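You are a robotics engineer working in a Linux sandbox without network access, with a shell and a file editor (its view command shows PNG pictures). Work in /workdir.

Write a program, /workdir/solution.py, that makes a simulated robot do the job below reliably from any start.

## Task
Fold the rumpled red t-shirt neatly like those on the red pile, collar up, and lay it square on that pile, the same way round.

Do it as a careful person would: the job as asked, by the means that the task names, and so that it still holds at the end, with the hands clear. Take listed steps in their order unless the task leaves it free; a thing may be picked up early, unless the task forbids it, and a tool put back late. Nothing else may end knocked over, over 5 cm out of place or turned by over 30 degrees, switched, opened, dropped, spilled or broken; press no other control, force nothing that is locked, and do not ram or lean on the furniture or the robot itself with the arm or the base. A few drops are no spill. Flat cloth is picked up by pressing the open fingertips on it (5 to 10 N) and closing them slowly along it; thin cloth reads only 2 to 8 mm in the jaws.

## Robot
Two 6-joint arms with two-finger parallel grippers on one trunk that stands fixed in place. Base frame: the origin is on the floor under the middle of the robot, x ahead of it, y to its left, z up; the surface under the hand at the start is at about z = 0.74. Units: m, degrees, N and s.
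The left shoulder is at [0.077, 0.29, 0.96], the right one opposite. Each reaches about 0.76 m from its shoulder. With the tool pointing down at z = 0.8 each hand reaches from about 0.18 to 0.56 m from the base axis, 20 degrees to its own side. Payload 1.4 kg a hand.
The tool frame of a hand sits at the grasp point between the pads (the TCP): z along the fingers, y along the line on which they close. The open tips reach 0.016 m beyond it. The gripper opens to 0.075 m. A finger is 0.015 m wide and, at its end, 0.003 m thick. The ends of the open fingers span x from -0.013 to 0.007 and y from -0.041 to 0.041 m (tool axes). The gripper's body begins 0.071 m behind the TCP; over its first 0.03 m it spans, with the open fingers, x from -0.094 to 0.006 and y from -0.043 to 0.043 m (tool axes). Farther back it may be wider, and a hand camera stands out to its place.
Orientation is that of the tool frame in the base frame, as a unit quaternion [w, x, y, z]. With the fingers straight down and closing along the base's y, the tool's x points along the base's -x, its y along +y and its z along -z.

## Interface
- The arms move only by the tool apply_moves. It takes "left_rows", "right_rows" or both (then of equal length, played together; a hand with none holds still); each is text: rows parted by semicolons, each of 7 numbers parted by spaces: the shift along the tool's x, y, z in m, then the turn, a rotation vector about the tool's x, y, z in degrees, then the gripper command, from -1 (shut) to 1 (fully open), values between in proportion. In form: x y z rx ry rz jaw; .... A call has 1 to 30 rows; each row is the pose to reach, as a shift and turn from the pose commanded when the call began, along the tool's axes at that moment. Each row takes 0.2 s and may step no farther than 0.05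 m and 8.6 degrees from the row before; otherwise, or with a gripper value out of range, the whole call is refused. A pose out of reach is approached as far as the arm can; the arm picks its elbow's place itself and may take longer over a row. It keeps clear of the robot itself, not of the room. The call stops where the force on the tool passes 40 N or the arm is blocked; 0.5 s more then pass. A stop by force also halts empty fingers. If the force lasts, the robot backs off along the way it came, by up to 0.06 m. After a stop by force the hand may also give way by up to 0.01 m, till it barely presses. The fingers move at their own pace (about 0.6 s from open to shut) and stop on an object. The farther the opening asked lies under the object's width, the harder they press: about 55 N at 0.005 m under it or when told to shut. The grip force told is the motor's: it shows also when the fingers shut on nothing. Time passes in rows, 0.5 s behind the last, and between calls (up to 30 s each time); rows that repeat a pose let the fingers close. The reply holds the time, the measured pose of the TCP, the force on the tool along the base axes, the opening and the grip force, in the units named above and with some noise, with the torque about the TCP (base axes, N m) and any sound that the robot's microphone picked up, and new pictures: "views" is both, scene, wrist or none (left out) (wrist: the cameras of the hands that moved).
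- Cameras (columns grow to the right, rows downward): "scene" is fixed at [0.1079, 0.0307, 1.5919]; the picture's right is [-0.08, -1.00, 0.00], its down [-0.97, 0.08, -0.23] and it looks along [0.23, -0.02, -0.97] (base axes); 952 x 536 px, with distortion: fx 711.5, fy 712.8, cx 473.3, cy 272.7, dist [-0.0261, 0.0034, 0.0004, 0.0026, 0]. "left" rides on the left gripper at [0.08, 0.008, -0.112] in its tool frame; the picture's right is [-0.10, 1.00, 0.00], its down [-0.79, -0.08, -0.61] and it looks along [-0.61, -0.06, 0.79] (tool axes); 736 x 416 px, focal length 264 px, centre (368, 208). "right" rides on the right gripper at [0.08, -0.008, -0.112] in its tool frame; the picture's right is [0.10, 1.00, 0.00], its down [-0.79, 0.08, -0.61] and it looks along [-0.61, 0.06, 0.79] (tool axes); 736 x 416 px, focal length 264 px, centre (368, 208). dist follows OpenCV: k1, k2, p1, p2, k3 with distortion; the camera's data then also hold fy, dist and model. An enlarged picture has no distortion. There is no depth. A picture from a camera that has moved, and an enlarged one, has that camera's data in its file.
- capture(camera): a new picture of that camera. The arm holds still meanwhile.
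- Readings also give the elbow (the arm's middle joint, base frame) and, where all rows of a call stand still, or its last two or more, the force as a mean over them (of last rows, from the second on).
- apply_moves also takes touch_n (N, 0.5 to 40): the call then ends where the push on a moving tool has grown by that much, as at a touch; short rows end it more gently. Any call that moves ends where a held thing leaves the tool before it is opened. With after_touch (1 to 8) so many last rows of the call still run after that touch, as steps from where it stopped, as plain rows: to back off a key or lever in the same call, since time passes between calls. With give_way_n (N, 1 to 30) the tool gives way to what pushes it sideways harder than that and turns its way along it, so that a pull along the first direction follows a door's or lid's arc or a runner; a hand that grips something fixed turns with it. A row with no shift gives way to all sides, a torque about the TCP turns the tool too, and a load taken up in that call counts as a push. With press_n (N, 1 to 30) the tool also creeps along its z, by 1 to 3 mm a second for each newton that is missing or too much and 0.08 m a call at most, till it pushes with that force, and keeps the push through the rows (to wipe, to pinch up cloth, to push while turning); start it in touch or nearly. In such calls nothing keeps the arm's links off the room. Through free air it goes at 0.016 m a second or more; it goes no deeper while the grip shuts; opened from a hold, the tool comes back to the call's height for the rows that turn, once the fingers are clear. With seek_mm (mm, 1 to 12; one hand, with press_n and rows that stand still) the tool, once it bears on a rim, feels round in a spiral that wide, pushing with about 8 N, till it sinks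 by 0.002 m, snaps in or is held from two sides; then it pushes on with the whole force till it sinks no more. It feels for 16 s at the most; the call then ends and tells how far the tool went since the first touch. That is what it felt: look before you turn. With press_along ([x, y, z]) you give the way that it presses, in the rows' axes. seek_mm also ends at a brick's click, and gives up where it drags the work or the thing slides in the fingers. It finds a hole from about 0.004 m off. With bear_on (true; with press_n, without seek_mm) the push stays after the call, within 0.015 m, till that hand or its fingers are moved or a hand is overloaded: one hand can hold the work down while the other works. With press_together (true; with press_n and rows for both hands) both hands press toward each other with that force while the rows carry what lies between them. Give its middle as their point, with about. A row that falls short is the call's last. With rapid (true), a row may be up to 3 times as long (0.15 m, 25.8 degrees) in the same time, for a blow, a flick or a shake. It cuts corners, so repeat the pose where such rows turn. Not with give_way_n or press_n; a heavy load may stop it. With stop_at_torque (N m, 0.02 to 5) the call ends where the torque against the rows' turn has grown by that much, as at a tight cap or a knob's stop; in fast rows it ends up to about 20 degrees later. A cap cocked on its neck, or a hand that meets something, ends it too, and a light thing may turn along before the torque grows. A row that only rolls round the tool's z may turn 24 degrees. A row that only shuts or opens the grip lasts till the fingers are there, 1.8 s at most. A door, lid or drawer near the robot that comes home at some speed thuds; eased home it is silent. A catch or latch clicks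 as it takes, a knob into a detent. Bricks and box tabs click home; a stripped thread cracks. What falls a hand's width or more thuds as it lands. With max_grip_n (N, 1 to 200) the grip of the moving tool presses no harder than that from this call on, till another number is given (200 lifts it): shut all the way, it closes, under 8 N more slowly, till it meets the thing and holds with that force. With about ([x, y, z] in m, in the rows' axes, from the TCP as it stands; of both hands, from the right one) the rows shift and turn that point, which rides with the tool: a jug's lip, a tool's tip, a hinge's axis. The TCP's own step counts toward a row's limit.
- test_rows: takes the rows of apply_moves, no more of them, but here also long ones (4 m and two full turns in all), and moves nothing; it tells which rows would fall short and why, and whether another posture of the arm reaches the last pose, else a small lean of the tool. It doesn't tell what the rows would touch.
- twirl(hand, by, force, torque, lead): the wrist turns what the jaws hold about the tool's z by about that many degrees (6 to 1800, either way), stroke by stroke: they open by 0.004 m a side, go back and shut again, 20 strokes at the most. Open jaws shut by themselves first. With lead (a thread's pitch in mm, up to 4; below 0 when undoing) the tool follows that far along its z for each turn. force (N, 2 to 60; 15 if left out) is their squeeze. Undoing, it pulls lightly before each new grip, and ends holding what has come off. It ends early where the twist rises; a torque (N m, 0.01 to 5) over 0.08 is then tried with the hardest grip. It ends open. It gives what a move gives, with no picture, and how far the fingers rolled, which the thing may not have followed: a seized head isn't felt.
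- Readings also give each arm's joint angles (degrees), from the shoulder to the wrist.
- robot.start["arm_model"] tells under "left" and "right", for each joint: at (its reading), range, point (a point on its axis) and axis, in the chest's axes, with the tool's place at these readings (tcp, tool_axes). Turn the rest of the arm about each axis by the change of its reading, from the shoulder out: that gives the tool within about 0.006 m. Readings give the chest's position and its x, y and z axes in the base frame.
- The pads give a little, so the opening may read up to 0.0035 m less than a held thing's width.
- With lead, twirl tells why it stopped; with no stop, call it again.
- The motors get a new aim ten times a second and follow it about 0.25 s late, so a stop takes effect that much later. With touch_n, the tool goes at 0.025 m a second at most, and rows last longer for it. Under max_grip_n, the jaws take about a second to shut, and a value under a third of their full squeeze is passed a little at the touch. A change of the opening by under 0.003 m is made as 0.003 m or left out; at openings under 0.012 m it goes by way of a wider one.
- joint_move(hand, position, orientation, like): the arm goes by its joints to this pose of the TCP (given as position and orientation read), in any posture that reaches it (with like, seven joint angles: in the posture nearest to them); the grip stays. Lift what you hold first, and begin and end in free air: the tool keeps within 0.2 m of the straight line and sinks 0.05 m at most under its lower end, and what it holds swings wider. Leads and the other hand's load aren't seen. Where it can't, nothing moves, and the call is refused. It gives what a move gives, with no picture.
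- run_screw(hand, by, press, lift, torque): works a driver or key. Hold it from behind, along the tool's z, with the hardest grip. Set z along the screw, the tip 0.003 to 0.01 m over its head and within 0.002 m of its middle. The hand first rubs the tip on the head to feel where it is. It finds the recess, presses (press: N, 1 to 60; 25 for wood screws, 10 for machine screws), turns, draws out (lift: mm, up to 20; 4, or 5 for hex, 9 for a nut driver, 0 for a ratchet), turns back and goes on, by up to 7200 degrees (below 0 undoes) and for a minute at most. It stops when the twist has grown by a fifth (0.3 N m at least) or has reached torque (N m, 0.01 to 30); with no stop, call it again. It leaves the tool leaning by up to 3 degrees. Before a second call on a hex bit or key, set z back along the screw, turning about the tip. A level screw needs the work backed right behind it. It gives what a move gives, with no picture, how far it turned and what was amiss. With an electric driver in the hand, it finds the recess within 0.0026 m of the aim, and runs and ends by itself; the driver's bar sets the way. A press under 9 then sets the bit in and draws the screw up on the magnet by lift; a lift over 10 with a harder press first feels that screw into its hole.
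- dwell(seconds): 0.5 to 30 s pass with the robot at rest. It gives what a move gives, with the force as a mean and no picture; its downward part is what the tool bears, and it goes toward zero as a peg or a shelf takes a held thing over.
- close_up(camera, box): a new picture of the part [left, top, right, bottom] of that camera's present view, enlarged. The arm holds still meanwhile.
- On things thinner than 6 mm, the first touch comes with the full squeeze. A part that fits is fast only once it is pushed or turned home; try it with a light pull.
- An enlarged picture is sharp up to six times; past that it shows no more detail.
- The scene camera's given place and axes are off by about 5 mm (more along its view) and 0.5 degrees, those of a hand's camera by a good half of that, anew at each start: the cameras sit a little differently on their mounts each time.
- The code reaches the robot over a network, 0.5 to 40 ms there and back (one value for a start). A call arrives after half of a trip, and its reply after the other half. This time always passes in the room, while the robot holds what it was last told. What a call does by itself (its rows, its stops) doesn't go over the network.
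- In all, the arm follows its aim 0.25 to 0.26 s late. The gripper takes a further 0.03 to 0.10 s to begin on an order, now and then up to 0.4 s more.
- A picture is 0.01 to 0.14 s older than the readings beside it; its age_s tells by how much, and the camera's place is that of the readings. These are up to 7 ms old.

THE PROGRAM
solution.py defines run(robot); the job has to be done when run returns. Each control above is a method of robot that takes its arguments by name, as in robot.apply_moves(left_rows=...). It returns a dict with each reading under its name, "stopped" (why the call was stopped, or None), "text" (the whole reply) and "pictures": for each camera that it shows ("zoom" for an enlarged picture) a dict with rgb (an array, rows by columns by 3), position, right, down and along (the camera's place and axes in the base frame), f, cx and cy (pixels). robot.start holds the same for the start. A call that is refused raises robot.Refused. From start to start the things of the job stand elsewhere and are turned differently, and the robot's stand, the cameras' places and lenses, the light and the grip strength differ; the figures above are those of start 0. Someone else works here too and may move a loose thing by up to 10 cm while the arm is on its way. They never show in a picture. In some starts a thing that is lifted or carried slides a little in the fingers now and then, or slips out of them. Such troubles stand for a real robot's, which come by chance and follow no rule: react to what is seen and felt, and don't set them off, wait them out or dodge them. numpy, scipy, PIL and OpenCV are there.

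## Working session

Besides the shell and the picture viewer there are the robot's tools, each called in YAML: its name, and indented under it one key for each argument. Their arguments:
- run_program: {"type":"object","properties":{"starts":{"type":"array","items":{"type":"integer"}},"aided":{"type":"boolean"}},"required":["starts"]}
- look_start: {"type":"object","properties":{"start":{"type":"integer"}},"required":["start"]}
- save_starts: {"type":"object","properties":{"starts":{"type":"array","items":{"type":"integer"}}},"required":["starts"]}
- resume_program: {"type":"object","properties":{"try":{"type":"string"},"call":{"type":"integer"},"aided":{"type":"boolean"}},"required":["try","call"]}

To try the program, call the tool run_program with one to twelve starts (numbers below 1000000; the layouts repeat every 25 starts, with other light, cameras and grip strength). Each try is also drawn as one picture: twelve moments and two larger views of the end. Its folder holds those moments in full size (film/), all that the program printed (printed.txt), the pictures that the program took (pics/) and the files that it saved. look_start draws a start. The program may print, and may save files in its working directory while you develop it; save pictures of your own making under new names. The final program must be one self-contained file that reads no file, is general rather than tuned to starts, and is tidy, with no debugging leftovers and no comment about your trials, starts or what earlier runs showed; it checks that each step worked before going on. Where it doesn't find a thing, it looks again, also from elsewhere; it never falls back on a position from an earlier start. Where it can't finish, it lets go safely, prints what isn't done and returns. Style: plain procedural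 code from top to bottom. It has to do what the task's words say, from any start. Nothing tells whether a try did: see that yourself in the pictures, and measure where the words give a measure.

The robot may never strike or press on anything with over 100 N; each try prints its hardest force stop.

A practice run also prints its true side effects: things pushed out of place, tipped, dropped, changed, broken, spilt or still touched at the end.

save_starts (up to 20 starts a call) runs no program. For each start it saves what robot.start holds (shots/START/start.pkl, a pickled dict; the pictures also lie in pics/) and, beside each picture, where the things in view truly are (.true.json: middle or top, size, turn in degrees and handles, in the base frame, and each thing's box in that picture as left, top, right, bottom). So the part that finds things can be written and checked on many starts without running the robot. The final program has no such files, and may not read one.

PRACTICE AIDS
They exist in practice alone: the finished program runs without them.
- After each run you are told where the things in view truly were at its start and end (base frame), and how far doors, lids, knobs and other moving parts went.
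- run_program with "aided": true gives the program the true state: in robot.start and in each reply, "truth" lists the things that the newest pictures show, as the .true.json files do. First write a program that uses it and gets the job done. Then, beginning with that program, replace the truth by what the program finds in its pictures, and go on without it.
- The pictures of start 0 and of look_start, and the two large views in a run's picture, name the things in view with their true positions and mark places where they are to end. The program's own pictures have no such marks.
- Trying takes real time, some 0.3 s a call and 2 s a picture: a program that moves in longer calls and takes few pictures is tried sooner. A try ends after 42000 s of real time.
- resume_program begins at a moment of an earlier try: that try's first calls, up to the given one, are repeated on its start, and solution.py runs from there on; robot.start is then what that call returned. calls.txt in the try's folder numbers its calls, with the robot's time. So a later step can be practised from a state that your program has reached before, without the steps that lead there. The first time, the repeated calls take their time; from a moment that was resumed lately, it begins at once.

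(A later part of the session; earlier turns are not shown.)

```bash
cd /workdir; cat src/f_plan.py
```

```text
# ---------------------------------------------------------------- where to lay the shirt

def lack(room, scale=0.012):
    """A cost that is small where there is room to spare and grows fast where it is lacking."""
    return (1.5 * np.logaddexp(0, -room / scale)) ** 2


def reach_cost(hand, points, height=0.0, yaw=None):
    """How hard it is to get the fingertips to places. With a yaw, they are to pinch there."""
    radius = length(points - BASE[hand][:2])
    cost = lack(radius - 0.14 - 0.15 * height) + lack(points[..., 0] - 0.205)
    if yaw is None:
        return cost + lack(0.755 - np.hypot(radius, TABLE + height - BASE[hand][2])) + lack(from_wall(points) - 0.005)
    choices = []
    for turn in np.arange(-45, 46, 7.5):
        # The hand reaches farther by leaning along its jaws, if its body has room for that before the trunk.
        askew = wrap(yaw + turn - bearing(hand, points), 180)
        room = (points[..., 0] - 0.2 - 0.095 * way(bearing(hand, points) + askew)[..., 0]) / 0.045
        choices.append((turn / 15) ** 2 + lack(0.535 + 0.125 * way(askew)[..., 0] * np.clip(room, -0.9, 1) - radius))
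    cost += np.min(choices, 0)
    cost += lack(-inside(state["pile"], FOLDED_SIZE, points) - 0.035) + lack(inside(state["table"], TABLE_SIZE, points) - 0.015)
    return cost + lack(from_wall(points) - 0.07 - 0.05 * np.abs(np.sin(np.radians(yaw - state["table"][2]))))


def pair_cost(left, right, height=0.0, yaw=None):
    """The same for both hands. Each has to stay on its own side of the other's arm, or low under its elbow."""
    cost, crossed = 0, True
    for hand, own, other in (("left", left, right), ("right", right, left)):
        along, between = unit(own - BASE[hand][:2]), other - own
        aside = SIDE[hand] * (along[..., 1] * between[..., 0] - along[..., 0] * between[..., 1])
        beyond = (along * between).sum(-1)
        beside = lack(np.hypot(aside, np.maximum(beyond, 0)) - np.minimum(0.15, 0.7 * length(between)))
        under = np.where((beyond < -0.3) & (height < 0.17), 3 + lack(aside + 0.06), np.inf)
        cost = cost + reach_cost(hand, own, height, yaw) + np.minimum(beside, under)
        crossed = crossed & (aside < 0) & (beside < under)
    return cost + 100 * crossed


def frame_between(points):
    """The frame midway between the hands' places that has the left one to its left."""
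    return np.r_[(points["left"][:2] + points["right"][:2]) / 2, wrap(heading(points["left"] - points["right"]) - 90)]


def berth():
    """Where the pile has to lie for the left hand to reach its far edge: where it is, or farther to the left."""
    pile, shifts = state["pile"], np.arange(0, 0.26, 0.01)
    corners = out_of(pile, np.c_[np.full(len(shifts), ONTO_PILE[0][0]), shifts + 0.05])
    radii = length(corners - BASE["left"][:2])
    return np.r_[out_of(pile, [0, shifts[np.argmin(np.abs(radii - 0.744))] * (radii[0] > 0.787)]), pile[2]]


def plan(points, lay, side, next_grips, upper="left"):
    """Where to end a lay begun at the places, so that the shirt lies free, in view and in reach for a next grip, and the cost."""
    start, held = frame_between(points), length((points["left"] - points["right"])[:2])
    frames = np.mgrid[0.21:0.74:0.015, -0.36:0.5:0.02, -97.5:98:7.5].reshape(3, -1).T
    frames = frames[inside(state["table"], TABLE_SIZE, frames[:, :2]) > 0]
    ahead, aside = side * way(frames[:, 2]), way(frames[:, 2] + 90)
    turn = np.abs(wrap(frames[:, 2] - start[2]))
    cost = (turn / 90) ** 2 + lack(100 - turn, 8)
    for toward, height, _ in (lay["path"][0], max(lay["path"][1:]), lay["path"][-1]):
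        middle = frames[:, :2] + toward * ahead
        spans = (held, min(held + 0.1, lay["span"])) if lay is BY_RIM else [lay["span"]]
        cost += np.max([pair_cost(middle + span / 2 * aside, middle - span / 2 * aside, height) for span in spans], 0)
    frames, ahead, aside, cost = (values[cost < cost.min() + 25] for values in (frames, ahead, aside, cost))
    places = [frames[:, :2] + toward * ahead + left * aside for toward, left in lay["covers"]]
    middle = np.mean(places, 0)
    cost += (length(middle - state["table"][:2]) / 0.25) ** 2
    pile = state["pile"]
    if lay is TO_AND_FRO:
        pile = berth()
        collar = frames[:, 2] + 90 * SIDE[upper]
        askew, roll = np.abs(wrap(collar - pile[2])), np.abs(wrap(collar - 90 - bearing("right", middle)))
        cost += (askew / 40) ** 2 + lack(80 - askew, 8) + np.minimum(((roll - 108) / 12) ** 2, 3)
        cost += lack(0.56 - length(middle + 0.12 * way(collar - 90) - BASE["right"][:2]))
    for place in places:
        on_pile = np.maximum(*inside(pile, FOLDED_SIZE, np.array([place, (place + middle) / 2])))
        cost += np.minimum(lack(-on_pile - 0.015), 5 + 250 * np.maximum(on_pile, 0) if lay in (BY_CORNERS, BY_CUFFS, BY_RIM) else 60)
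        cost += lack(from_wall(place) - 0.01)
        cost += 0.3 * lack(inside(state["table"], TABLE_SIZE, place)) + 0.03 * lack(value_at(state["in view"], place), 0.03)
    choices = []
    for grips in next_grips:
        left, right = (frames[:, :2] + toward * ahead + left * aside for toward, left in grips[:2])
        choices.append(1.5 * pair_cost(left, right, 0, frames[:, 2] + side * grips[2]))
    cost += np.min(choices, 0) if choices else 0
    dbg("plan", start, "->", frames[cost.argmin()], "side", side, "cost", cost.min().round(1))  # dbg
    return frames[cost.argmin()], cost.min()


def assign(pairs, yaw=None):
    """Of pairs of places, the easiest to pinch, shared out among the hands, and its cost."""
    choices = [dict(zip(HANDS, pair[::order])) for pair in pairs for order in (1, -1)]
    costs = [pair_cost(c["left"], c["right"], 0, frame_between(c)[2] if yaw is None else yaw) for c in choices]
    return choices[int(np.argmin(costs))], min(costs)


# ---------------------------------------------------------------- taking the shirt up and laying it down

def grip_stance(points, yaw, opening, later, give=20, inward=(0, 0), floor=0):
    """Pinching poses at the places, each hand that way round which also suits the later (frame, height, span)s, and their cost."""
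    middle = np.mean(list(points.values()), 0)
    leans = {hand: lean * unit(middle - points[hand]) for hand, lean in zip(points, inward)}
    found = []
    for flips in np.ndindex(*[2] * len(points)):
        yaws = {hand: yaw + 180 * flip for hand, flip in zip(points, flips)}
        wishes = {hand: pose_at(points[hand] + state["bias"][hand], floor, yaws[hand], opening, leans[hand]) for hand in points}
        goals, strain = stance(wishes, level=True, give=give)
        cost = strain
        for frame, height, span in later if strain < 80 else ():
            tilts = {hand: (yaws[hand] - frame_between(points)[2], 0, 0) for hand in HANDS}
            cost += 0.5 * min(stance(side_by_side(frame, height, span, tilts), give=give)[1], 60)
        found.append((cost + 100 * (strain >= 80), strain, goals))
    cost, strain, goals = min(found, key=lambda f: f[0])
    dbg("stance", {h: g[3:6].round() for h, g in goals.items()}, [(round(float(f[0])), round(float(f[1]))) for f in found])  # dbg
    return goals if strain < 55 else None, cost


def aim(chart, points, goals):
    """Hovers over the goals and corrects their places and tilts by the hands' own pictures. Fails if the shirt has been moved."""
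    hovers = {hand: pose_at(points[hand], 0.06, goal[3], goal[6]) for hand, goal in goals.items()}
    if len(hovers) == 2:
        across = points["left"] - points["right"]
        for hand in HANDS:
            hovers[hand][:2] += SIDE[hand] * max(0.11 - length(across) / 2, 0) * unit(across)
    hovers = stance(hovers)[0]
    if not (travel(hovers) or travel(hovers)):
        return False
    offsets = {}
    for hand in goals:
        picture = take_picture(hand)
        error, fit = register(hand, picture, chart)
        keep("aim", hand=hand, picture=picture, chart=chart, point=points[hand])  # dbg
        dbg("register", hand, "offset", -error[:3], np.degrees(error[3:]).round(1), "fit", round(fit, 2))  # dbg
        if fit > 0.55 and length(error[:2] + state["offset"]) < 0.05:
            offsets[hand] = -error[:2]
            yaw = goals[hand][3]
            goals[hand][4:6] -= np.clip(0.8 * np.degrees(error[3:5]) @ way(yaw), -4, 4) * way(yaw + 90)
    state["misfits"] = 0 if offsets else state["misfits"] + 1
    if offsets:
        state["offset"] = state["offset"] + np.clip(np.mean(list(offsets.values()), 0) - state["offset"], -state["doubt"], state["doubt"])
        state["doubt"] = max(0.7 * state["doubt"], 0.006)
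    for hand, goal in goals.items():
        state["bias"][hand] = np.clip(offsets.get(hand, state["offset"]) - state["offset"], -0.015, 0.015)
        goal[:2] = points[hand] + state["offset"] + state["bias"][hand] - 0.00015 * goal[4:6]
        goal[:] = turned_to_reach(hand, goal)
    return state["misfits"] != 1


def gather(goals, middle, needs):
    """Pinches till each hand holds the thickness of cloth that it needs, and tells whether they all do.

    After a miss, a hand tries nearer to the cloth's middle. Hands that are in each other's way try farther apart.
    """
    hands = list(goals)
    move(raised(goals, 0.05))
    for tries_left in (2, 1, 0):
        if not press(goals, 16 if max(needs.values()) > TWO_LAYERS else 10):
            for hand, goal in goals.items():
                goal[:2] += 0.007 * SIDE[hand] * unit((state["left"] - state["right"])[:2])
            continue
        for hand in goals if tries_left == 2 and not state["covered"] else ():
            note_touch(hand)
        shut_along(goals)
        move(raised(goals, 0.025, 0))
        goals = {h: goals[h] for h in goals if not holds(h) or state["reply"][h + "_width"] < needs[h]}
        if not goals or not tries_left:
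            break
        for hand, goal in goals.items():
            goal[:2] += 0.007 * (not holds(hand)) * unit(middle - goal[:2])
            goal[6] = min(goal[6] + 0.01, max(goal[6], 0.06))
        move(raised(goals, 0.012, 0), raised(goals, 0.018, 0.03), raised(goals, 0.026))
    return not goals and all(map(holds, hands))


def grasp(shirt, points, goals, **needs):
    """Takes the shirt at the places, and tells whether the hands hold it."""
    if goals is None or not (aim(shirt["chart"], points, goals) or any(map(holds, HANDS))):
        return False
    return gather(goals, shirt["points"].mean(0), {hand: needs.get(hand, EMPTY_JAWS) for hand in goals})


def side_by_side(frame, height, span, tilts, rise=0.0):
    """Wished poses for hands that hold cloth on either side of a frame, the left one higher by the rise.

    A hand's tilt is its yaw and leans in the frame. Each makes up for its own bias, as seen at its last pinch.
    """
    wishes = {}
    for hand, side in SIDE.items():
        yaw, lean = frame[2] + tilts[hand][0], out_of(frame * [0, 0, 1], tilts[hand][1:])
        wishes[hand] = pose_at(out_of(frame, [0, side * span / 2]), height + side * rise / 2, yaw, 0, lean)
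        wishes[hand][:2] += state["bias"][hand]
    return wishes


def hold():
    """The frame between the hands, their distance and their tilts in that frame."""
    points = {hand: state[hand][:2] - state["offset"] - state["bias"][hand] for hand in HANDS}
    frame = frame_between(points)
    tilts = {hand: np.r_[state[hand][3] - frame[2], into(frame * [0, 0, 1], state[hand][4:6])] for hand in HANDS}
    return frame, length(points["left"] - points["right"]), tilts


def hang_and_lay(lay, end, side):
    """Lifts the shirt till it hangs taut between the hands, and draws it onto the table along the lay's path.

    The hands come down upright. If they hold a fold line, they turn their jaws square to it, so that its ends are not bent.
    """
    start, span, pinched = hold()
    tilts = {hand: (tilt[0] - wrap(tilt[0] - 90, 180) * (lay is TO_AND_FRO), 0, 0) for hand, tilt in pinched.items()}
    toward, height, rise = lay["path"][0]
    top = ahead_of(end, side * toward)
    span = max(span, 0.335) if lay is BY_CORNERS else span + 0.01 * (lay is TO_AND_FRO)
    halfway = start + np.r_[(top - start)[:2], wrap(top[2] - start[2])] / 2
    wishes = [side_by_side(halfway, 0.58 * height, span, tilts), side_by_side(top, height, span, tilts, rise)]
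    if (move(*stances(wishes)) or move(*stances(wishes[1:]))) and all(map(holds, HANDS)):
        span = tauten(min(lay["span"], span + 0.1) if lay is BY_RIM else lay["span"] + 0.01 * (lay is not BY_CORNERS))
    legs = stances(side_by_side(ahead_of(end, side * toward), height, span, tilts, rise) for toward, height, rise in lay["path"])
    legs[:0] = legs[:1] * 3
    for skipped in (0, 4, -2, -1):
        if not any(map(holds, HANDS)) or move(*legs[skipped:]) or state["left"][2] < TABLE + 0.06:
            break


def relay(shirt, points, yaw, opening, lay, side, end, **needs):
    """Takes the shirt up at two places and lays it down anew. Tells whether the hands could get to them."""
    later = [(ahead_of(end, side * toward), height, lay["span"]) for toward, height, _ in (lay["path"][0], lay["path"][-1])]
    goals = grip_stance(points, yaw, opening, later)[0]
    if goals is None:
        return False
    if lay is TO_AND_FRO:
        # Fingers that lean across the fold line clamp the cloth behind their tips.
        points = {hand: points[hand] + 0.0005 * (goals[hand][4:6] @ way(yaw + 90)) * way(yaw + 90) for hand in HANDS}
    if grasp(shirt, points, goals, **needs) or lay is BY_HEM and all(map(holds, HANDS)):
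        hang_and_lay(lay, end, side)
    let_go()
    return True


def trailing_side(points, shirt):
    """On which side of the line between the hands most of the shirt lies: 1 beyond it, -1 before it."""
    return 1 if into(frame_between(points), shirt["points"].mean(0))[0] > 0 else -1
```

```bash
cd /workdir; cat src/g_steps.py
```

```text
# ---------------------------------------------------------------- opening the shirt

def follows(*steps):
    """Whether the last step taken was one of these."""
    return any(step in steps for step in state["steps"][-1:])


def cuff_of(shirt, sleeve):
    """Where to pinch a sleeve: a little within its outermost corner."""
    corner = sleeve[np.argmax(length(sleeve - shirt["points"].mean(0)))]
    return corner + 0.033 * unit(unit(sleeve.mean(0) - corner) + unit(shirt["points"].mean(0) - corner))


def rim_of(cloth, angle):
    """Where to pinch the outermost part, in a direction, of the cloth at these places."""
    corner = cloth[np.argmax(cloth @ way(angle))]
    return corner + 0.021 * unit(cloth[length(cloth - corner) < 0.05].mean(0) - corner)


def open_heap(shirt):
    """Draws aside the cloth that covers a peeping cuff, takes that cuff as well, and spreads the shirt by the two."""
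    if area(shirt["mask"]) > 0.05 or not shirt["pale"] or len(shirt["pale"][0]) > 900 or len(state["steps"]) > 1:
        return False
    park()
    peeping = shirt["pale"][0].mean(0)
    outward = heading(peeping - shirt["points"].mean(0))
    cover = rim_of(shirt["points"], outward + 42)
    ends = cover + 0.19 * way(outward + np.arange(100, 161, 10))
    end = ends[np.argmin(reach_cost("right", ends, 0.1) + lack(ends[:, 0] - 0.25) + np.arange(len(ends)) * 0.15)]
    dbg("OPEN HEAP", outward, cover, end, inside(state["table"], TABLE_SIZE, end))  # dbg
    if inside(state["table"], TABLE_SIZE, end) < -0.02:
        return False
    if grasp(shirt, {"right": cover}, grip_stance({"right": cover}, outward + 67, 0.03, ())[0]):
        yaw = state["right"][3]
        move(raised(present(["right"]), 0.058), stance({"right": pose_at(end, 0.103, yaw - 40)})[0])
        chart = chart_beside_pile(take_picture("scene"))
        found = patches((chart >= PALE) & (length(GRID - peeping) < 0.25), 0.008)
        shirt = describe(chart, found[0]) if found else None
        keep("look", chart=chart, mask=found[0] if found else None)  # dbg
        if holds("right") and shirt and shirt["pale"]:
            cuff = cuff_of(shirt, shirt["pale"][0])
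            if grasp(shirt, {"left": cuff}, grip_stance({"left": cuff}, outward + 12, 0.03, ())[0]):
                hang_and_lay(BY_CORNERS, plan(present(), BY_CORNERS, 1, [((0, 0.18), (0.3, -0.01), 55)])[0], 1)
    let_go()
    return True


def spread_by_cuffs(shirt):
    """Hangs the shirt by its cuffs, or by a shoulder whose sleeve is hidden, and lays it down with its front up."""
    frame, cloth = shirt["frame"], shirt["points"]
    if frame is None:
        return False
    sleeves = [[part for part in shirt["pale"] if 400 < len(part) < 4000
                and length(into(frame, part.mean(0)) - [0.07, 0.17 * side]) < 0.1] for side in (1, -1)]
    if shirt["neck"] is not None and follows(lay_on_pile, double_back):
        # What peeps out beside a folded shirt's chest belongs to its hem.
        sleeves, cloth = [[], []], cloth[inside(np.r_[shirt["neck"], frame[2]], np.array([0.04, 0.184]), cloth) > 0]
    elif not (all(sleeves) or any(sleeves) and shirt["neck"] is not None):
        return False
    cuffs = [cuff_of(shirt, parts[0]) if parts else rim_of(cloth, frame[2] + turn) for parts, turn in zip(sleeves, (55, -55))]
    points, cost = assign([cuffs])
    dbg("CUFFS", points, cost, list(map(len, sleeves)))  # dbg
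    if cost > 45 or length(cuffs[0] - cuffs[1]) < 0.115:
        return False
    side, lay = -1 if points["left"] is cuffs[0] else 1, BY_CUFFS if all(sleeves) else BY_RIM
    for hand, point in points.items():
        point -= max(length(point + state["offset"] - BASE[hand][:2]) - 0.645, 0) * way(bearing(hand, point))
    start = frame_between(points)
    end = plan(points, lay, side, [((0.27, 0.14), (0.27, -0.14), 0)])[0]
    return relay(shirt, points, start[2] - 0.4 * np.clip(start[2], -60, 60), 0.035 if any(sleeves) else 0.018, lay, side, end)


def smooth_by_hem(shirt):
    """Hangs the shirt by the corners of its hem, which lays it down flat."""
    if shirt["frame"] is None:
        return False
    frame, places = straightened(shirt, np.arange(-0.17, -0.02, 0.02))
    widths = np.ptp(sections_in_view(shirt, frame, np.arange(-0.18, -0.05, 0.02))[1], axis=1)
    if widths.min() < 0.255 or widths.max() > 0.35:
        return False
    corners = []
    for side in (1, -1):
        at = section(places, 1, side * 0.12)[0] + 0.021
        corners.append(out_of(frame, [at, side * (max(side * section(places, 0, at)) - 0.014)]))
    points, cost = assign([corners])
    dbg("HEM", points, cost)  # dbg
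    if cost > 30 or length(corners[0] - corners[1]) < 0.21:
        return False
    side = trailing_side(points, shirt)
    lines = [((0.37, k * 0.08), (0, k * 0.085))[::side] + (0,) for k in (1, -1)]
    return relay(shirt, points, frame[2], 0.045, BY_HEM, side, plan(points, BY_HEM, side, lines)[0],
                 left=HEM_LAYERS, right=HEM_LAYERS)


def shake_out(shirt):
    """Hangs a shirt of no known shape by two places of its rim, and turns it over if it lies open with its back up.

    What trails farthest after a lay is a corner. Hung by corner after corner, the shirt falls open.
    """
    rim = [rim_of(shirt["points"], angle) for angle in range(0, 360, 15)]
    last, corner = state["shaken"] if follows(shake_out) else (None, None)
    back_up = area(shirt["mask"]) > 0.095 and sum(map(len, shirt["pale"])) > 0.8 * len(shirt["points"])
    choices = []
    for i, j in zip(*np.triu_indices(len(rim), 1)):
        points, cost = assign([(rim[i], rim[j])])
        cost -= 80 * min(length(rim[i] - rim[j]), 0.27)
        cost -= 60 * abs(into(frame_between(points), shirt["points"].mean(0))[0]) * (3 if back_up else 1)
        old, new = sorted(HANDS, key=lambda hand: 0 if last is None else into(last, points[hand])[0])
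        if last is not None:
            cost += 30 * min(length(points[old] - corner), 0.15) * (not back_up) - 90 * into(last, points[new])[0]
        choices.append((cost, points, new))
    for _, points, new in sorted(choices, key=lambda choice: choice[0])[:40:8]:
        dbg("SHAKE", points, new, back_up, area(shirt["mask"]))  # dbg
        start, side = frame_between(points), trailing_side(points, shirt) * (-1 if back_up else 1)
        end = plan(points, BY_RIM, side, [((0, k * 0.17), (0.3, 0))[::k] + (k * 60,) for k in (1, -1)])[0]
        state["shaken"] = end + [0, 0, 90 - 90 * side], out_of(end, [0, SIDE[new] * 0.17])
        if relay(shirt, points, start[2], 0.03, BY_RIM, side, end):
            return True
    return False


def draw_near(shirt):
    """Drags the shirt with one hand to where both hands can reach it."""
    places = GRID[::10, ::10].reshape(-1, 2)
    cost = sum(reach_cost(hand, places - [0.08, 0]) + (length(places - BASE[hand][:2]) / 0.3) ** 2 for hand in HANDS)
    cost += lack(inside(state["table"], TABLE_SIZE, places) - 0.12) + lack(-inside(state["pile"], FOLDED_SIZE, places) - 0.14)
    end = places[cost.argmin()]
    choices = [(hand, rim_of(shirt["points"], angle)) for hand in HANDS for angle in range(0, 360, 30)]
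    for hand, point in sorted(choices, key=lambda c: reach_cost(*c, 0, bearing(*c)) + 30 * length(c[1] - end)):
        goals = grip_stance({hand: point}, bearing(hand, point), 0.04, ())[0]
        if goals is None:
            continue
        dbg("DRAW", hand, point, end)  # dbg
        if grasp(shirt, {hand: point}, goals):
            yaw = state[hand][3] + bearing(hand, end) - bearing(hand, point)
            move(*stances({hand: pose_at(at, height, yaw)} for at, height in ((point, 0.07), ((point + end) / 2, 0.15), (end, 0.04))))
        let_go()
        return True
    return False


# ---------------------------------------------------------------- folding it

def fold_line(places, neck, side):
    """Where to pinch shoulder and hem on one side of the shirt, if that side lies open all along."""
    rims = np.array([max(side * section(places, 0, at)) - side * neck[1] for at in (0.13, -0.03, -0.09, -0.15, -0.195)])
    shoulder, hem = neck[1] + side * (SIDE_FOLD + np.array([0, rims[-1] - HALF_BODY + 0.002]))
    line = np.array([(section(places, 1, shoulder)[1] - 0.019, shoulder), (section(places, 1, hem)[0] + 0.022, hem)])
    dbg("line?", side, rims, line.ravel())  # dbg
    straight = np.ptp(rims[1:]) < 0.022 and abs(rims[1:].mean() - HALF_BODY) < 0.025
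    return line if straight and rims[0] > 0.12 and line[0, 0] - line[1, 0] > 0.34 else None


def fold_sides(shirt):
    """Hangs a shirt that lies at its full length from one fold line and lays it to and fro, which turns both sides under."""
    if shirt["neck"] is None:
        return False
    frame, places = straightened(shirt, np.arange(-0.19, -0.02, 0.02))
    neck = into(frame, shirt["neck"])
    dbg("flat?", neck, np.array([np.ptp(section(places, 0, at)) for at in (-0.2, -0.14, -0.08, -0.03)]))  # dbg
    if neck[0] < 0.14 or abs(neck[1]) > 0.05 or any(abs(into(frame, part.mean(0))[1]) < 0.06 for part in shirt["pale"] if len(part) > 600):
        return False
    lines = [line for line in (fold_line(places, neck, side) for side in (1, -1)) if line is not None]
    if len(lines) < 2 and not follows(smooth_by_hem):
        return False
    choices = []
    for line in lines:
        for upper, lower in (HANDS, HANDS[::-1]):
            points = dict(zip((upper, lower), out_of(frame, line)))
            cost = pair_cost(points["left"], points["right"], 0, frame[2])
            if cost > 35:
                continue
            side = trailing_side(points, shirt)
            grips = [((0.03, 0), (0.13, 0))[::side * SIDE[upper]] + (0,)]
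            end, trouble = plan(points, TO_AND_FRO, side, grips, upper)
            choices.append((cost + trouble, points, side, end, {lower: TWO_LAYERS}))
            dbg("SIDES", frame, points, cost, trouble)  # dbg
    choices.sort(key=lambda choice: choice[0])
    return any(relay(shirt, points, frame[2], 0.038, TO_AND_FRO, side, end, **needs)
               for cost, points, side, end, needs in choices if cost < 60)


def as_strip(shirt):
    """The frame in the middle of the last fold, and the width there, if the shirt lies as a strip with its neck in the middle."""
    if shirt["neck"] is None:
        return None
    frame, places = straightened(shirt, np.arange(-0.2, 0.13, 0.02))
    widths = np.ptp(sections_in_view(shirt, frame, np.arange(-0.21, 0.1, 0.03))[1], axis=1)
    ends, neck = section(places, 1, 0), into(frame, shirt["neck"])
    dbg("strip?", frame, shirt["frame"], "widths", widths, "ends", ends, "neck", neck, [len(p) for p in shirt["pale"]])  # dbg
    if np.abs(widths - STRIP_WIDTH).max() > 0.035 or abs(neck[1]) > 0.022 or ends[0] > -0.225:
        return None
    across = section(places, 0, LAST_FOLD)
    return np.r_[out_of(frame, [LAST_FOLD, across.mean()]), frame[2]], np.ptp(across)


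# ---------------------------------------------------------------- laying it on the pile

def slide_pile(goal):
    """Pushes the pile sideways to the goal, with both fingertips against its lowest shirt."""
    pile = np.r_[state["pile"][:2], goal[2]]
    shift = into(pile, goal[:2])[1]
    if abs(shift) < 0.025:
        return True
    side = np.sign(shift)
    edge = -side * (FOLDED_SIZE[1] / 2 + 0.006) - 0.007
    push = pile[2] + 90 * side
    poses = [{"right": np.r_[out_of(pile, [0.008, edge + at]) + state["offset"], TABLE + height, wrap(push + 180), (28 if side < 0 else 8) * way(push), 0.075]}
             for at, height in ((-0.035 * side, 0.09), (-0.03 * side, 0.015), (shift, 0.015), (shift - 0.04 * side, 0.03))]
    dbg("SLIDE", pile, shift)  # dbg
    travel(poses[0])
    del state["pile"]
    move(poses[1], dict(poses[2], step=0.015), poses[2])
    went = into(pile, measured("right")[:2] - state["offset"])[1] - edge
    state["pile"] = np.r_[out_of(pile, [0, side * max(side * went, 0)]), pile[2]]
    park(poses[3:])
    follow_pile(take_picture("scene"))
    dbg("slid", state["pile"], into(goal, state["pile"][:2]))  # dbg
    return abs(into(goal, state["pile"][:2])[1]) < 0.04


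def within_reach(frame, height, span):
    """The frame, drawn back by up to 0.04 m till both hands reach."""
    for back in np.arange(0, 0.041, 0.004):
        wishes = side_by_side(ahead_of(frame, -back), height, span, dict.fromkeys(HANDS, (0, 0, 0)))
        if all(length(wishes[hand][:3] - BASE[hand]) < 0.776 for hand in HANDS):
            break
    return ahead_of(frame, -back)


def over_pile(target, span):
    """The (frame, height, span)s of the lay onto the pile, whose frame as the hands reckon is the target."""
    pile = target - np.r_[state["offset"], 0]
    return [(within_reach(ahead_of(pile, ahead), height, span), height, span) for ahead, height in ONTO_PILE]


def front_marks(chart, frame):
    """How far ahead the neck lies in a frame about the chest, and how far aside the neck and the tip of the sails."""
    necks = patches((chart == PALE) & (length(GRID - out_of(frame, [0.08, 0])) < 0.075), 0.0003)
    if not necks or (chart[grown(necks[0], 2)] == UNSEEN).any():
        return None
    neck = into(frame, GRID[necks[0]]).mean(0)
    white = into(frame, GRID[(chart == OTHER) & (length(GRID - out_of(frame, neck - [0.078, 0])) < 0.045)])
    tip = white[white[:, 0] > white[:, 0].max() - 0.015].mean(0) if len(white) > 10 else neck
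    return np.array([neck[0], (neck[1] + tip[1]) / 2])


def across_strip(fold, width):
    """The places and poses for pinching the strip on its last fold, so that the jaws catch the turned-under sides too.

    These sides hang straight when they are held near their middles, so the hands go as far in as there is room for
    them. They keep farther apart if the strip has to be turned far, since their fingers then twist the cloth.
    """
    choices = []
    for inset in np.arange(0.03, 0.054 - 0.00013 * abs(wrap(fold[2] - state["pile"][2])), 0.005):
        span = width - 2 * inset
        points = {hand: out_of(fold, [0, SIDE[hand] * span / 2]) for hand in HANDS}
        goals, cost = grip_stance(points, fold[2] + 90, 0.075, over_pile(berth(), span)[::4], 6, (30, 10))
        choices.append((cost + 1000 * (goals is None) - 2000 * inset, points, goals))
    dbg("insets", [round(c[0]) for c in choices])  # dbg
    return min(choices, key=lambda choice: choice[0])[1:]


def carrying(path, tilts):
    """The legs of a move through (frame, height, span)s on which the hands keep their tilts toward the cloth."""
    return stances((side_by_side(*stage, tilts) for stage in path), 6)


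def carry_to_pile(shirt, points, goals, target):
    """Lifts the strip across its middle, so that it hangs doubled, and lays it on the pile, collar first."""
    dbg("ONTO PILE", frame_between(points), target)  # dbg
    wanted = [0.079, into(frame_between(points), (shirt["neck"] + shirt["frame"][:2]) / 2)[1] - 0.003]
    if not grasp(shirt, points, goals, left=THREE_LAYERS, right=THREE_LAYERS):
        return False
    start, _, tilts = hold()
    span = length(between(*map(measured, HANDS))[:2]) + 0.001 + 0.00012 * abs(target[2] - start[2])
    tilts = {hand: tilt + [0, 20, 0] for hand, tilt in tilts.items()}
    lift = [(start, 0.03, span), (start, 0.265, span), ((start + ahead_of(target, ONTO_PILE[0][0])) / 2, ONTO_PILE[0][1], span)]
    legs = carrying(lift + over_pile(target, span), tilts)
    if not (move(*legs[1:4]) and all(map(holds, HANDS))):
        if any(map(holds, HANDS)):
            move(*legs[2::-1])
        return False
    legs = legs[3:]
    for tries_left in (2, 1, 0):
        move(*legs)
        marks = front_marks(chart_of(take_picture("scene"), PILE_HEIGHT + 0.022), state["pile"])
        keep("laid", scene=state["last"], pile=state["pile"])  # dbg
        dbg("marks", marks, "wanted", wanted)  # dbg
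        if marks is None or np.abs(marks - wanted).max() < 0.012 or not tries_left or not all(map(holds, HANDS)):
            break
        move(*legs[::-1])
        target = np.r_[out_of(target, np.clip(0.8 * (wanted - marks), -0.03, 0.03)), target[2]]
        legs = carrying(over_pile(target, span), tilts)
    return True


def outline_on_pile(picture, frame, height):
    """What a picture shows around the pile, and the mask of the cloth there."""
    chart = chart_of(picture, height)
    found = patches((chart >= PALE) & (inside(frame, FOLDED_SIZE, GRID) > -0.06), 0.01)
    return chart, found[0] if found else inside(frame, FOLDED_SIZE, GRID) > -0.1


def judge(before, after):
    """Compares pictures of the pile without and with the shirt, taken from the same place.

    Gives the worst miss of size, place, shape or smoothness as a share of what is allowed, and where the fold lies on the pile.
    """
    boat = find_print(*outline_on_pile(before, state["pile"], PILE_HEIGHT))[0]
    frame = state["pile"] if boat is None else ahead_of(boat, HULL_TO_MIDDLE)
    bare = into(frame, GRID[outline_on_pile(before, frame, PILE_HEIGHT - 0.008)[1]])
    bare = bare[np.abs(bare[:, 1]) < min(bare[:, 1].max() + 0.01, 0.001 - bare[:, 1].min())]
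    middle, scale = (bare.min(0) + bare.max(0)) / 2, np.clip(FOLDED_SIZE / np.ptp(bare, axis=0), 0.9, 1.1)
    chart, mask = outline_on_pile(after, frame, PILE_HEIGHT + 0.016)
    grid = (into(frame, GRID) - middle) * scale
    places, hull = grid[mask], grid[mask & (chart == BLUE)]
    low, high = np.transpose([np.percentile(places[:, 0], [0.5, 99.5]), np.percentile(places[:, 1], [0.1, 99.9])])
    fold = np.array([low[0], section(places, 0, low[0] + 0.04).mean()])
    light = from_above(after, cv2.blur(after["rgb"][..., 1], (3, 3)), PILE_HEIGHT + 0.016)
    neckline = grid[(light > 1.4 * value_at(light, GRID - 0.007 * way(frame[2])) + 5) & (length(grid - [0.095, 0]) < 0.055)]
    chest = shrunk(mask & (chart >= PALE), 4) & (np.abs(grid) < [0.04, 0.06]).all(-1)
    if len(neckline) < 20 or len(hull) < 60 or not chest.any():
        return np.inf, fold
    neck = np.median(neckline[neckline[:, 0] < np.percentile(neckline[:, 0], 2) + 0.012], 0)
    sides = np.median([section(places, 0, at) for at in np.arange(-0.08, 0.08, 0.01)], 0)
    sticks_out = max(sides[0] - low[1], high[1] - sides[1])
    # Where the pile shows behind the shirt, the print tells where the shirt ends.
    hull, size = np.median(hull, 0), FOLDED_SIZE + 2 * ROUNDED_RIM
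    rear = np.array([max(low[0], hull[0] + LAST_FOLD - 0.003), low[1]])
    misses = np.abs(np.r_[high - rear - size, low + size / 2, rear + size / 2, high - size / 2, neck - (low + high) / 2 - [0.08, 0], 0.9 * hull[1]])
    shade = cv2.blur(np.log(from_above(after, cv2.blur(after["rgb"][..., 0], (5, 5)), PILE_HEIGHT + 0.016) + 10.0), (3, 3))
    crease = np.percentile(length(np.dstack(np.gradient(shade)))[chest], 97)
    dbg("JUDGE crease", round(crease * 1000), "size", (high - rear) * 1000, "low", low * 1000, "high", high * 1000, "out", round(sticks_out * 1000), "neck", neck * 1000, "hull", hull * 1000, "miss", round(misses.max() * 1000), scale * 100)  # dbg
    return max(misses.max() / MOST_MISS, sticks_out / MOST_STICKING_OUT, crease / MOST_CREASE), fold


def lay_on_pile(shirt):
    """Brings the pile within reach and a shirt that lies as a strip onto it, and notes how neatly it lies there."""
    strip = as_strip(shirt)
    if V("strip") and state["steps"].count(fold_sides) < 2: return False  # dbg
    points, goals = across_strip(*strip) if strip and abs(wrap(strip[0][2] - state["pile"][2])) < 75 else (None, None)
    if goals is None:
        return False
    state["extra"] = {"strip zoom": zoom(shirt["points"]), "fold": strip[0]}  # dbg
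    slide_pile(berth())
    post = {"right": overlook("right", state["pile"], FOLDED_SIZE + 0.06)}
    travel(post)
    before = take_picture("right")
    target = np.r_[(feel_for_pile() + state["pile"][:2] + state["offset"] / 2) / 2, state["pile"][2] - 1]
    state["covered"] = carry_to_pile(shirt, points, goals, target)
    let_go()
    if state["covered"]:
        state["extra"]["zoom"] = zoom(out_of(state["pile"], [(a, b) for a in (-0.14, 0.14) for b in (-0.13, 0.13)]))  # dbg
        travel(post)
        state["miss"], fold = judge(before, take_picture("right"))
        keep("final", before=before, after=state["last"], **state.pop("extra"))  # dbg
        state["fold"] = np.r_[out_of(target, np.clip(fold, [-0.12, -0.03], [-0.1, 0.03])), target[2]]
    return True


# ---------------------------------------------------------------- starting over

def lay_by_fold(fold, rims, floor):
    """Takes the shirt across its last fold, between the rims, and lays it doubled on the table with its shoulders in reach."""
    rims = rims.mean() + max(np.ptp(rims) / 2 - 0.025, 0.035) * np.array([-1, 1])
    points = {hand: out_of(fold, [0, np.clip(SIDE[hand] * 0.055, *rims)]) for hand in HANDS}
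    end = plan(points, BY_FOLD, 1, [((0.215, 0.06), (0.215, -0.06), 90)])[0]
    goals = grip_stance(points, fold[2] + 90, 0.05, [(end, 0.02, 0.11)], inward=(30, 10), floor=floor)[0]
    if goals is None:
        return False
    if travel(stance(raised(goals, 0.06))[0]):
        gather(goals, out_of(fold, [0.2, 0]), dict.fromkeys(HANDS, TWO_LAYERS))
    taken = all(map(holds, HANDS))
    if taken:
        hang_and_lay(BY_FOLD, end, 1)
    let_go()
    return taken


def double_back(shirt):
    """Brings the shoulders of a strip that has gone wrong within reach."""
    if shirt["frame"] is None or not follows(fold_sides, lay_on_pile) or abs(shirt["frame"][2]) > 100:
        return False
    dbg("DOUBLE BACK", shirt["frame"])  # dbg
    fold = ahead_of(shirt["frame"], LAST_FOLD)
    return lay_by_fold(fold, section(into(fold, shirt["points"]), 0, 0), 0)


def take_off_pile():
    """Lays the folded shirt on the table again."""
    dbg("TAKE OFF", state["fold"])  # dbg
    fold = ahead_of(state["fold"] - np.r_[state["offset"], 0], 0.028)
    state["covered"] = not lay_by_fold(fold, STRIP_WIDTH * np.array([-0.5, 0.5]), PILE_HEIGHT)
    return not state["covered"]


# ---------------------------------------------------------------- the whole job

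def fold_and_stack():
    """Takes the most advanced step that the shirt is ready for, till it lies neatly on the pile. Gives what is left undone, or None."""
    for rounds_left in range(MOST_ROUNDS, 0, -1):
        shirt = look() or look()
        if time.time() - T0 > 6300: return "time"  # dbg
        if shirt is None:
            return "the shirt was not found on the table"
        steps = [step for step in (lay_on_pile, fold_sides, smooth_by_hem, spread_by_cuffs, double_back, open_heap)
                 if state["steps"][-3:].count(step) < 2]
        taken = next((step for step in steps + [shake_out, draw_near] if step(shirt)), None)
        if state["misfits"] != 1 or taken is None:
            state["steps"].append(taken)
        if state["steps"][-2:] == [None, None]:
            return "the shirt lies out of the hands' reach"
        if not state["covered"]:
            continue
        if V("redo") and state["steps"].count(lay_on_pile) == 1: state["miss"] = 9  # dbg
        if V("once"): return "once"  # dbg
        if state["miss"] <= min(0.8 + 0.05 * state["steps"].count(lay_on_pile), 1):
            return None
        if time.time() - T0 > 5000: return "time"  # dbg
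        if rounds_left < 10 or not (take_off_pile() or take_off_pile()):
            return "the shirt is on the pile, but does not lie neatly" if state["miss"] > 1 else None
    return "the shirt is not folded and lies on the table"


def run(robot):
    state.clear()
    state.update({"robot": robot, "reply": robot.start, "offset": np.zeros(2), "bias": {hand: np.zeros(2) for hand in HANDS},
                  "touches": {hand: np.zeros((0, 5)) for hand in HANDS},
                  "doubt": 0.015, "misfits": 0, "mounts": {}, "first red": {}, "covered": False, "steps": []})
    for hand in HANDS:
        state[hand] = measured(hand)
        picture, axes = robot.start["pictures"][hand], tool_axes(state[hand])[0]
        state["mounts"][hand] = (picture["position"] - state[hand][:3]) @ axes, camera_axes(picture) @ axes, picture["f"]
    if not survey():
        print("Not done: the pile of folded shirts was not found.")
        return
    home = state["pile"]
    slides = length(berth() - home) > 0
    undone = fold_and_stack()
    if slides and not (slide_pile(home) or slide_pile(home)):
        print("Not done: the pile is not back in its place.")
    park()
    print(f"Not done: {undone}." if undone else "Done: the shirt lies folded on the pile.")
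def zoom(points):  # dbg
    c, r, _ = project(state["scene"], np.c_[points, np.full(len(points), 0.77)])  # dbg
    box = [int(max(c.min() - 10, 0)), int(max(r.min() - 10, 0)), int(min(c.max() + 10, 951)), int(min(r.max() + 10, 535))]  # dbg
    if box[2] - box[0] > 60 and box[3] - box[1] > 60: return dict(state["robot"].close_up(camera="scene", box=box)["pictures"]["zoom"])  # dbg
```

run_program:
  starts: [8102,8111,8113,8109,8114,8122]
  aided: true

```text
start 8102: the program ran to its end; ended at 146 s after 100 calls; force stops 0; side effects: none; picture: runs/069_start8102/film.png
truly, at the start (base frame, m): red t-shirt middle [0.359, 0.036, 0.762], its own corners (two of the hem, then the upper outer ends) [[0.311, 0.007, 0.743], [0.362, 0.042, 0.742], [0.399, -0.022, 0.741], [0.302, 0.145, 0.742]], the middle of its top edge [0.4, 0.076, 0.742], 22% lying open; folded red t-shirt middle [0.383, -0.247, 0.771], turned -89.0 degrees; folded red t-shirt middle [0.394, -0.254, 0.75], turned -91.0 degrees
truly, at the end (base frame, m): red t-shirt middle [0.371, -0.245, 0.794], its own corners (two of the hem, then the upper outer ends) [[0.452, -0.186, 0.788], [0.445, -0.296, 0.785], [0.441, -0.228, 0.807], [0.422, -0.261, 0.791]], the middle of its top edge [0.488, -0.275, 0.783], 30% lying open; flat card box right front ear middle [0.241, -0.67, 0.741], turned to -0.0 degrees (shut 90.0, open 0.0); bolt pack middle [0.28, -0.497, 0.748], turned -83.0 degrees; fuse pack middle [0.355, -0.497, 0.748], turned -95.0 degrees; flat card box inner wall middle [0.36, -0.607, 0.741], turned to -0.0 degrees (shut 90.0, open 0.0); flat card box right side middle [0.241, -0.77, 0.741], turned to -0.0 degrees (shut 90.0, open 0.0); flat card box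 wall top middle [0.36, -0.638, 0.741], turned to -0.0 degrees (shut 90.0, open 0.0); flat card box front wall middle [0.36, -0.669, 0.741], turned to -0.0 degrees (shut 90.0, open 0.0); flat card box middle [0.36, -0.77, 0.741], turned -180.0 degrees; balancer pack middle [0.435, -0.497, 0.749], turned -86.0 degrees; flat card box right back ear middle [0.241, -0.87, 0.741], turned to 0.0 degrees (shut 90.0, open 0.0); flat card box back wall middle [0.36, -0.872, 0.741], turned to -0.0 degrees (shut 90.0, open 0.0)
truly, parts that move: flat card box inner wall turns from 90 (shut) to 0 (open) degrees: -0 at the start, -0 to -0 on the way, -0 at the end; flat card box wall top turns from 90 (shut) to 0 (open) degrees: -0 at the start, -0 to -0 on the way, -0 at the end; flat card box right front ear turns from 90 (shut) to 0 (open) degrees: -0 at the start, -0 to -0 on the way, -0 at the end; flat card box front wall turns from 90 (shut) to 0 (open) degrees: -0 at the start, -0 to -0 on the way, -0 at the end; flat card box left front ear turns from 90 (shut) to 0 (open) degrees: -0 at the start, -0 to -0 on the way, -0 at the end; flat card box right side turns from 90 (shut) to 0 (open) degrees: -0 at the start, -0 to -0 on the way, -0 at the end; flat card box right back ear turns from 90 (shut) to 0 (open) degrees: 0 at the start, 0 to 0 on the way, 0 at the end; flat card box back wall turns from 90 (shut) to 0 (open) degrees: -0 at the start, -0 to -0 on the way, -0 at the end
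Not done: once.

start 8111: the program ran to its end; ended at 148 s after 97 calls; force stops 0; side effects: none; picture: runs/069_start8111/film.png
truly, at the start (base frame, m): red t-shirt middle [0.395, -0.041, 0.762], its own corners (two of the hem, then the upper outer ends) [[0.34, -0.054, 0.743], [0.4, -0.036, 0.742], [0.414, -0.109, 0.741], [0.375, 0.08, 0.742]], the middle of its top edge [0.447, -0.016, 0.742], 22% lying open; folded red t-shirt middle [0.433, -0.347, 0.771], turned -89.0 degrees; folded red t-shirt middle [0.444, -0.354, 0.75], turned -91.0 degrees
truly, at the end (base frame, m): red t-shirt middle [0.417, -0.347, 0.799], its own corners (two of the hem, then the upper outer ends) [[0.464, -0.337, 0.787], [0.489, -0.409, 0.787], [0.457, -0.349, 0.784], [0.476, -0.393, 0.799]], the middle of its top edge [0.534, -0.343, 0.783], 25% lying open; bolt pack middle [0.33, -0.597, 0.748], turned -83.0 degrees; flat card box right front ear middle [0.291, -0.77, 0.741], turned to -0.0 degrees (shut 90.0, open 0.0); fuse pack middle [0.405, -0.597, 0.748], turned -95.0 degrees; flat card box inner wall middle [0.41, -0.707, 0.741], turned to -0.0 degrees (shut 90.0, open 0.0); flat card box wall top middle [0.41, -0.738, 0.741], turned to -0.0 degrees (shut 90.0, open 0.0); flat card box front wall middle [0.41, -0.769, 0.741], turned to -0.0 degrees (shut 90.0, open 0.0); flat card box right side middle [0.291, -0.87, 0.741], turned to -0.0 degrees (shut 90.0, open 0.0); balancer pack middle [0.485, -0.597, 0.749], turned -86.0 degrees; folded red t-shirt middle [0.433, -0.347, 0.771], turned -89.0 degrees; folded red t-shirt middle [0.444, -0.354, 0.75], turned -91.0 degrees
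truly, parts that move: flat card box right front ear turns from 90 (shut) to 0 (open) degrees: -0 at the start, -0 to -0 on the way, -0 at the end; flat card box inner wall turns from 90 (shut) to 0 (open) degrees: -0 at the start, -0 to -0 on the way, -0 at the end; flat card box wall top turns from 90 (shut) to 0 (open) degrees: -0 at the start, -0 to -0 on the way, -0 at the end; flat card box front wall turns from 90 (shut) to 0 (open) degrees: -0 at the start, -0 to -0 on the way, -0 at the end; flat card box right side turns from 90 (shut) to 0 (open) degrees: -0 at the start, -0 to -0 on the way, -0 at the end; flat card box left front ear turns from 90 (shut) to 0 (open) degrees: -0 at the start, -0 to -0 on the way, -0 at the end
Not done: once.

start 8113: the program ran to its end; ended at 125 s after 90 calls; force stops 0; side effects: none; picture: runs/069_start8113/film.png
truly, at the start (base frame, m): red t-shirt middle [0.331, 0.148, 0.762], its own corners (two of the hem, then the upper outer ends) [[0.281, 0.123, 0.743], [0.335, 0.154, 0.742], [0.366, 0.087, 0.741], [0.284, 0.261, 0.742]], the middle of its top edge [0.376, 0.184, 0.742], 22% lying open; folded red t-shirt middle [0.333, -0.197, 0.771], turned -89.0 degrees; folded red t-shirt middle [0.344, -0.204, 0.75], turned -91.0 degrees
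truly, at the end (base frame, m): red t-shirt middle [0.323, -0.192, 0.796], its own corners (two of the hem, then the upper outer ends) [[0.401, -0.154, 0.785], [0.384, -0.254, 0.798], [0.393, -0.144, 0.799], [0.369, -0.196, 0.785]], the middle of its top edge [0.441, -0.186, 0.783], 28% lying open; flat card box right front ear middle [0.191, -0.62, 0.741], turned to -0.0 degrees (shut 90.0, open 0.0); flat card box right side middle [0.191, -0.72, 0.741], turned to -0.0 degrees (shut 90.0, open 0.0); bolt pack middle [0.23, -0.447, 0.748], turned -83.0 degrees; flat card box wall top middle [0.31, -0.588, 0.741], turned to -0.0 degrees (shut 90.0, open 0.0); flat card box front wall middle [0.31, -0.619, 0.741], turned to -0.0 degrees (shut 90.0, open 0.0); flat card box inner wall middle [0.31, -0.557, 0.741], turned to -0.0 degrees (shut 90.0, open 0.0); fuse pack middle [0.305, -0.447, 0.748], turned -95.0 degrees; flat card box middle [0.31, -0.72, 0.741], turned -180.0 degrees; flat card box right back ear middle [0.191, -0.82, 0.741], turned to 0.0 degrees (shut 90.0, open 0.0); balancer pack middle [0.385, -0.447, 0.749], turned -86.0 degrees; flat card box back wall middle [0.31, -0.822, 0.741], turned to -0.0 degrees (shut 90.0, open 0.0); flat card box left front ear middle [0.429, -0.62, 0.741], turned to -0.0 degrees (shut 90.0, open 0.0); flat card box left side middle [0.429, -0.72, 0.741], turned to -0.0 degrees (shut 90.0, open 0.0); flat card box right lid wing middle [0.202, -0.922, 0.741], turned to 0.0 degrees (shut 90.0, open 0.0); flat card box lid middle [0.31, -0.919, 0.741], turned to -0.0 degrees (shut 90.0, open 0.0)
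truly, parts that move: flat card box inner wall turns from 90 (shut) to 0 (open) degrees: -0 at the start, -0 to -0 on the way, -0 at the end; flat card box right front ear turns from 90 (shut) to 0 (open) degrees: -0 at the start, -0 to -0 on the way, -0 at the end; flat card box right side turns from 90 (shut) to 0 (open) degrees: -0 at the start, -0 to -0 on the way, -0 at the end; flat card box wall top turns from 90 (shut) to 0 (open) degrees: -0 at the start, -0 to -0 on the way, -0 at the end; flat card box front wall turns from 90 (shut) to 0 (open) degrees: -0 at the start, -0 to -0 on the way, -0 at the end; flat card box right back ear turns from 90 (shut) to 0 (open) degrees: 0 at the start, 0 to 0 on the way, 0 at the end; flat card box back wall turns from 90 (shut) to 0 (open) degrees: -0 at the start, -0 to -0 on the way, -0 at the end; flat card box left front ear turns from 90 (shut) to 0 (open) degrees: -0 at the start, -0 to -0 on the way, -0 at the end
Not done: once.

start 8109: the program ran to its end; ended at 178 s after 114 calls; force stops 0; side effects: none; picture: runs/069_start8109/film.png
truly, at the start (base frame, m): red t-shirt middle [0.493, 0.259, 0.762], its own corners (two of the hem, then the upper outer ends) [[0.466, 0.211, 0.743], [0.493, 0.266, 0.742], [0.556, 0.229, 0.741], [0.39, 0.326, 0.742]], the middle of its top edge [0.51, 0.315, 0.742], 22% lying open; folded red t-shirt middle [0.658, 0.026, 0.771], turned -44.0 degrees
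truly, at the end (base frame, m): red t-shirt middle [0.642, 0.015, 0.796], its own corners (two of the hem, then the upper outer ends) [[0.663, 0.092, 0.785], [0.723, 0.03, 0.786], [0.701, 0.069, 0.783], [0.705, 0.046, 0.785]], the middle of its top edge [0.721, 0.098, 0.783], 29% lying open
truly, parts that move: flat card box inner wall turns from 90 (shut) to 0 (open) degrees: -0 at the start, -0 to -0 on the way, -0 at the end; flat card box wall top turns from 90 (shut) to 0 (open) degrees: -0 at the start, -0 to -0 on the way, -0 at the end; flat card box front wall turns from 90 (shut) to 0 (open) degrees: -0 at the start, -0 to -0 on the way, -0 at the end; flat card box left front ear turns from 90 (shut) to 0 (open) degrees: -0 at the start, -0 to -0 on the way, -0 at the end
Not done: once.

start 8114: the program ran to its end; ended at 166 s after 102 calls; force stops 0; side effects: none; picture: runs/069_start8114/film.png
truly, at the start (base frame, m): red t-shirt middle [0.464, 0.276, 0.762], its own corners (two of the hem, then the upper outer ends) [[0.437, 0.227, 0.743], [0.463, 0.283, 0.742], [0.527, 0.246, 0.741], [0.359, 0.342, 0.741]], the middle of its top edge [0.479, 0.332, 0.742], 22% lying open; folded red t-shirt middle [0.658, 0.026, 0.771], turned -44.0 degrees; folded red t-shirt middle [0.671, 0.028, 0.75], turned -46.0 degrees
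truly, at the end (base frame, m): red t-shirt middle [0.644, 0.024, 0.799], its own corners (two of the hem, then the upper outer ends) [[0.654, 0.068, 0.786], [0.714, 0.055, 0.792], [0.69, 0.085, 0.793], [0.685, 0.048, 0.783]], the middle of its top edge [0.73, 0.105, 0.783], 28% lying open
truly, parts that move: flat card box inner wall turns from 90 (shut) to 0 (open) degrees: -0 at the start, -0 to -0 on the way, -0 at the end; flat card box wall top turns from 90 (shut) to 0 (open) degrees: -0 at the start, -0 to -0 on the way, -0 at the end; flat card box front wall turns from 90 (shut) to 0 (open) degrees: -0 at the start, -0 to -0 on the way, -0 at the end; flat card box right front ear turns from 90 (shut) to 0 (open) degrees: -0 at the start, -0 to -0 on the way, -0 at the end; flat card box left front ear turns from 90 (shut) to 0 (open) degrees: -0 at the start, -0 to -0 on the way, -0 at the end
Not done: once.

start 8122: the program ran to its end; ended at 184 s after 121 calls; force stops 0; side effects: none; picture: runs/069_start8122/film.png
truly, at the start (base frame, m): red t-shirt middle [0.375, 0.265, 0.762], its own corners (two of the hem, then the upper outer ends) [[0.354, 0.214, 0.743], [0.374, 0.272, 0.742], [0.441, 0.243, 0.741], [0.264, 0.319, 0.741]], the middle of its top edge [0.384, 0.322, 0.742], 22% lying open; folded red t-shirt middle [0.587, 0.026, 0.771], turned -44.0 degrees; folded red t-shirt middle [0.6, 0.028, 0.75], turned -46.0 degrees
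truly, at the end (base frame, m): red t-shirt middle [0.589, 0.001, 0.795], its own corners (two of the hem, then the upper outer ends) [[0.643, 0.079, 0.788], [0.654, 0.01, 0.786], [0.616, 0.087, 0.795], [0.662, 0.023, 0.783]], the middle of its top edge [0.658, 0.108, 0.783], 30% lying open
truly, parts that move: flat card box inner wall turns from 90 (shut) to 0 (open) degrees: -0 at the start, -0 to -0 on the way, -0 at the end; flat card box wall top turns from 90 (shut) to 0 (open) degrees: -0 at the start, -0 to -0 on the way, -0 at the end; flat card box front wall turns from 90 (shut) to 0 (open) degrees: -0 at the start, -0 to -0 on the way, -0 at the end; flat card box right front ear turns from 90 (shut) to 0 (open) degrees: -0 at the start, -0 to -0 on the way, -0 at the end; flat card box left front ear turns from 90 (shut) to 0 (open) degrees: -0 at the start, -0 to -0 on the way, -0 at the end
Not done: once.
```

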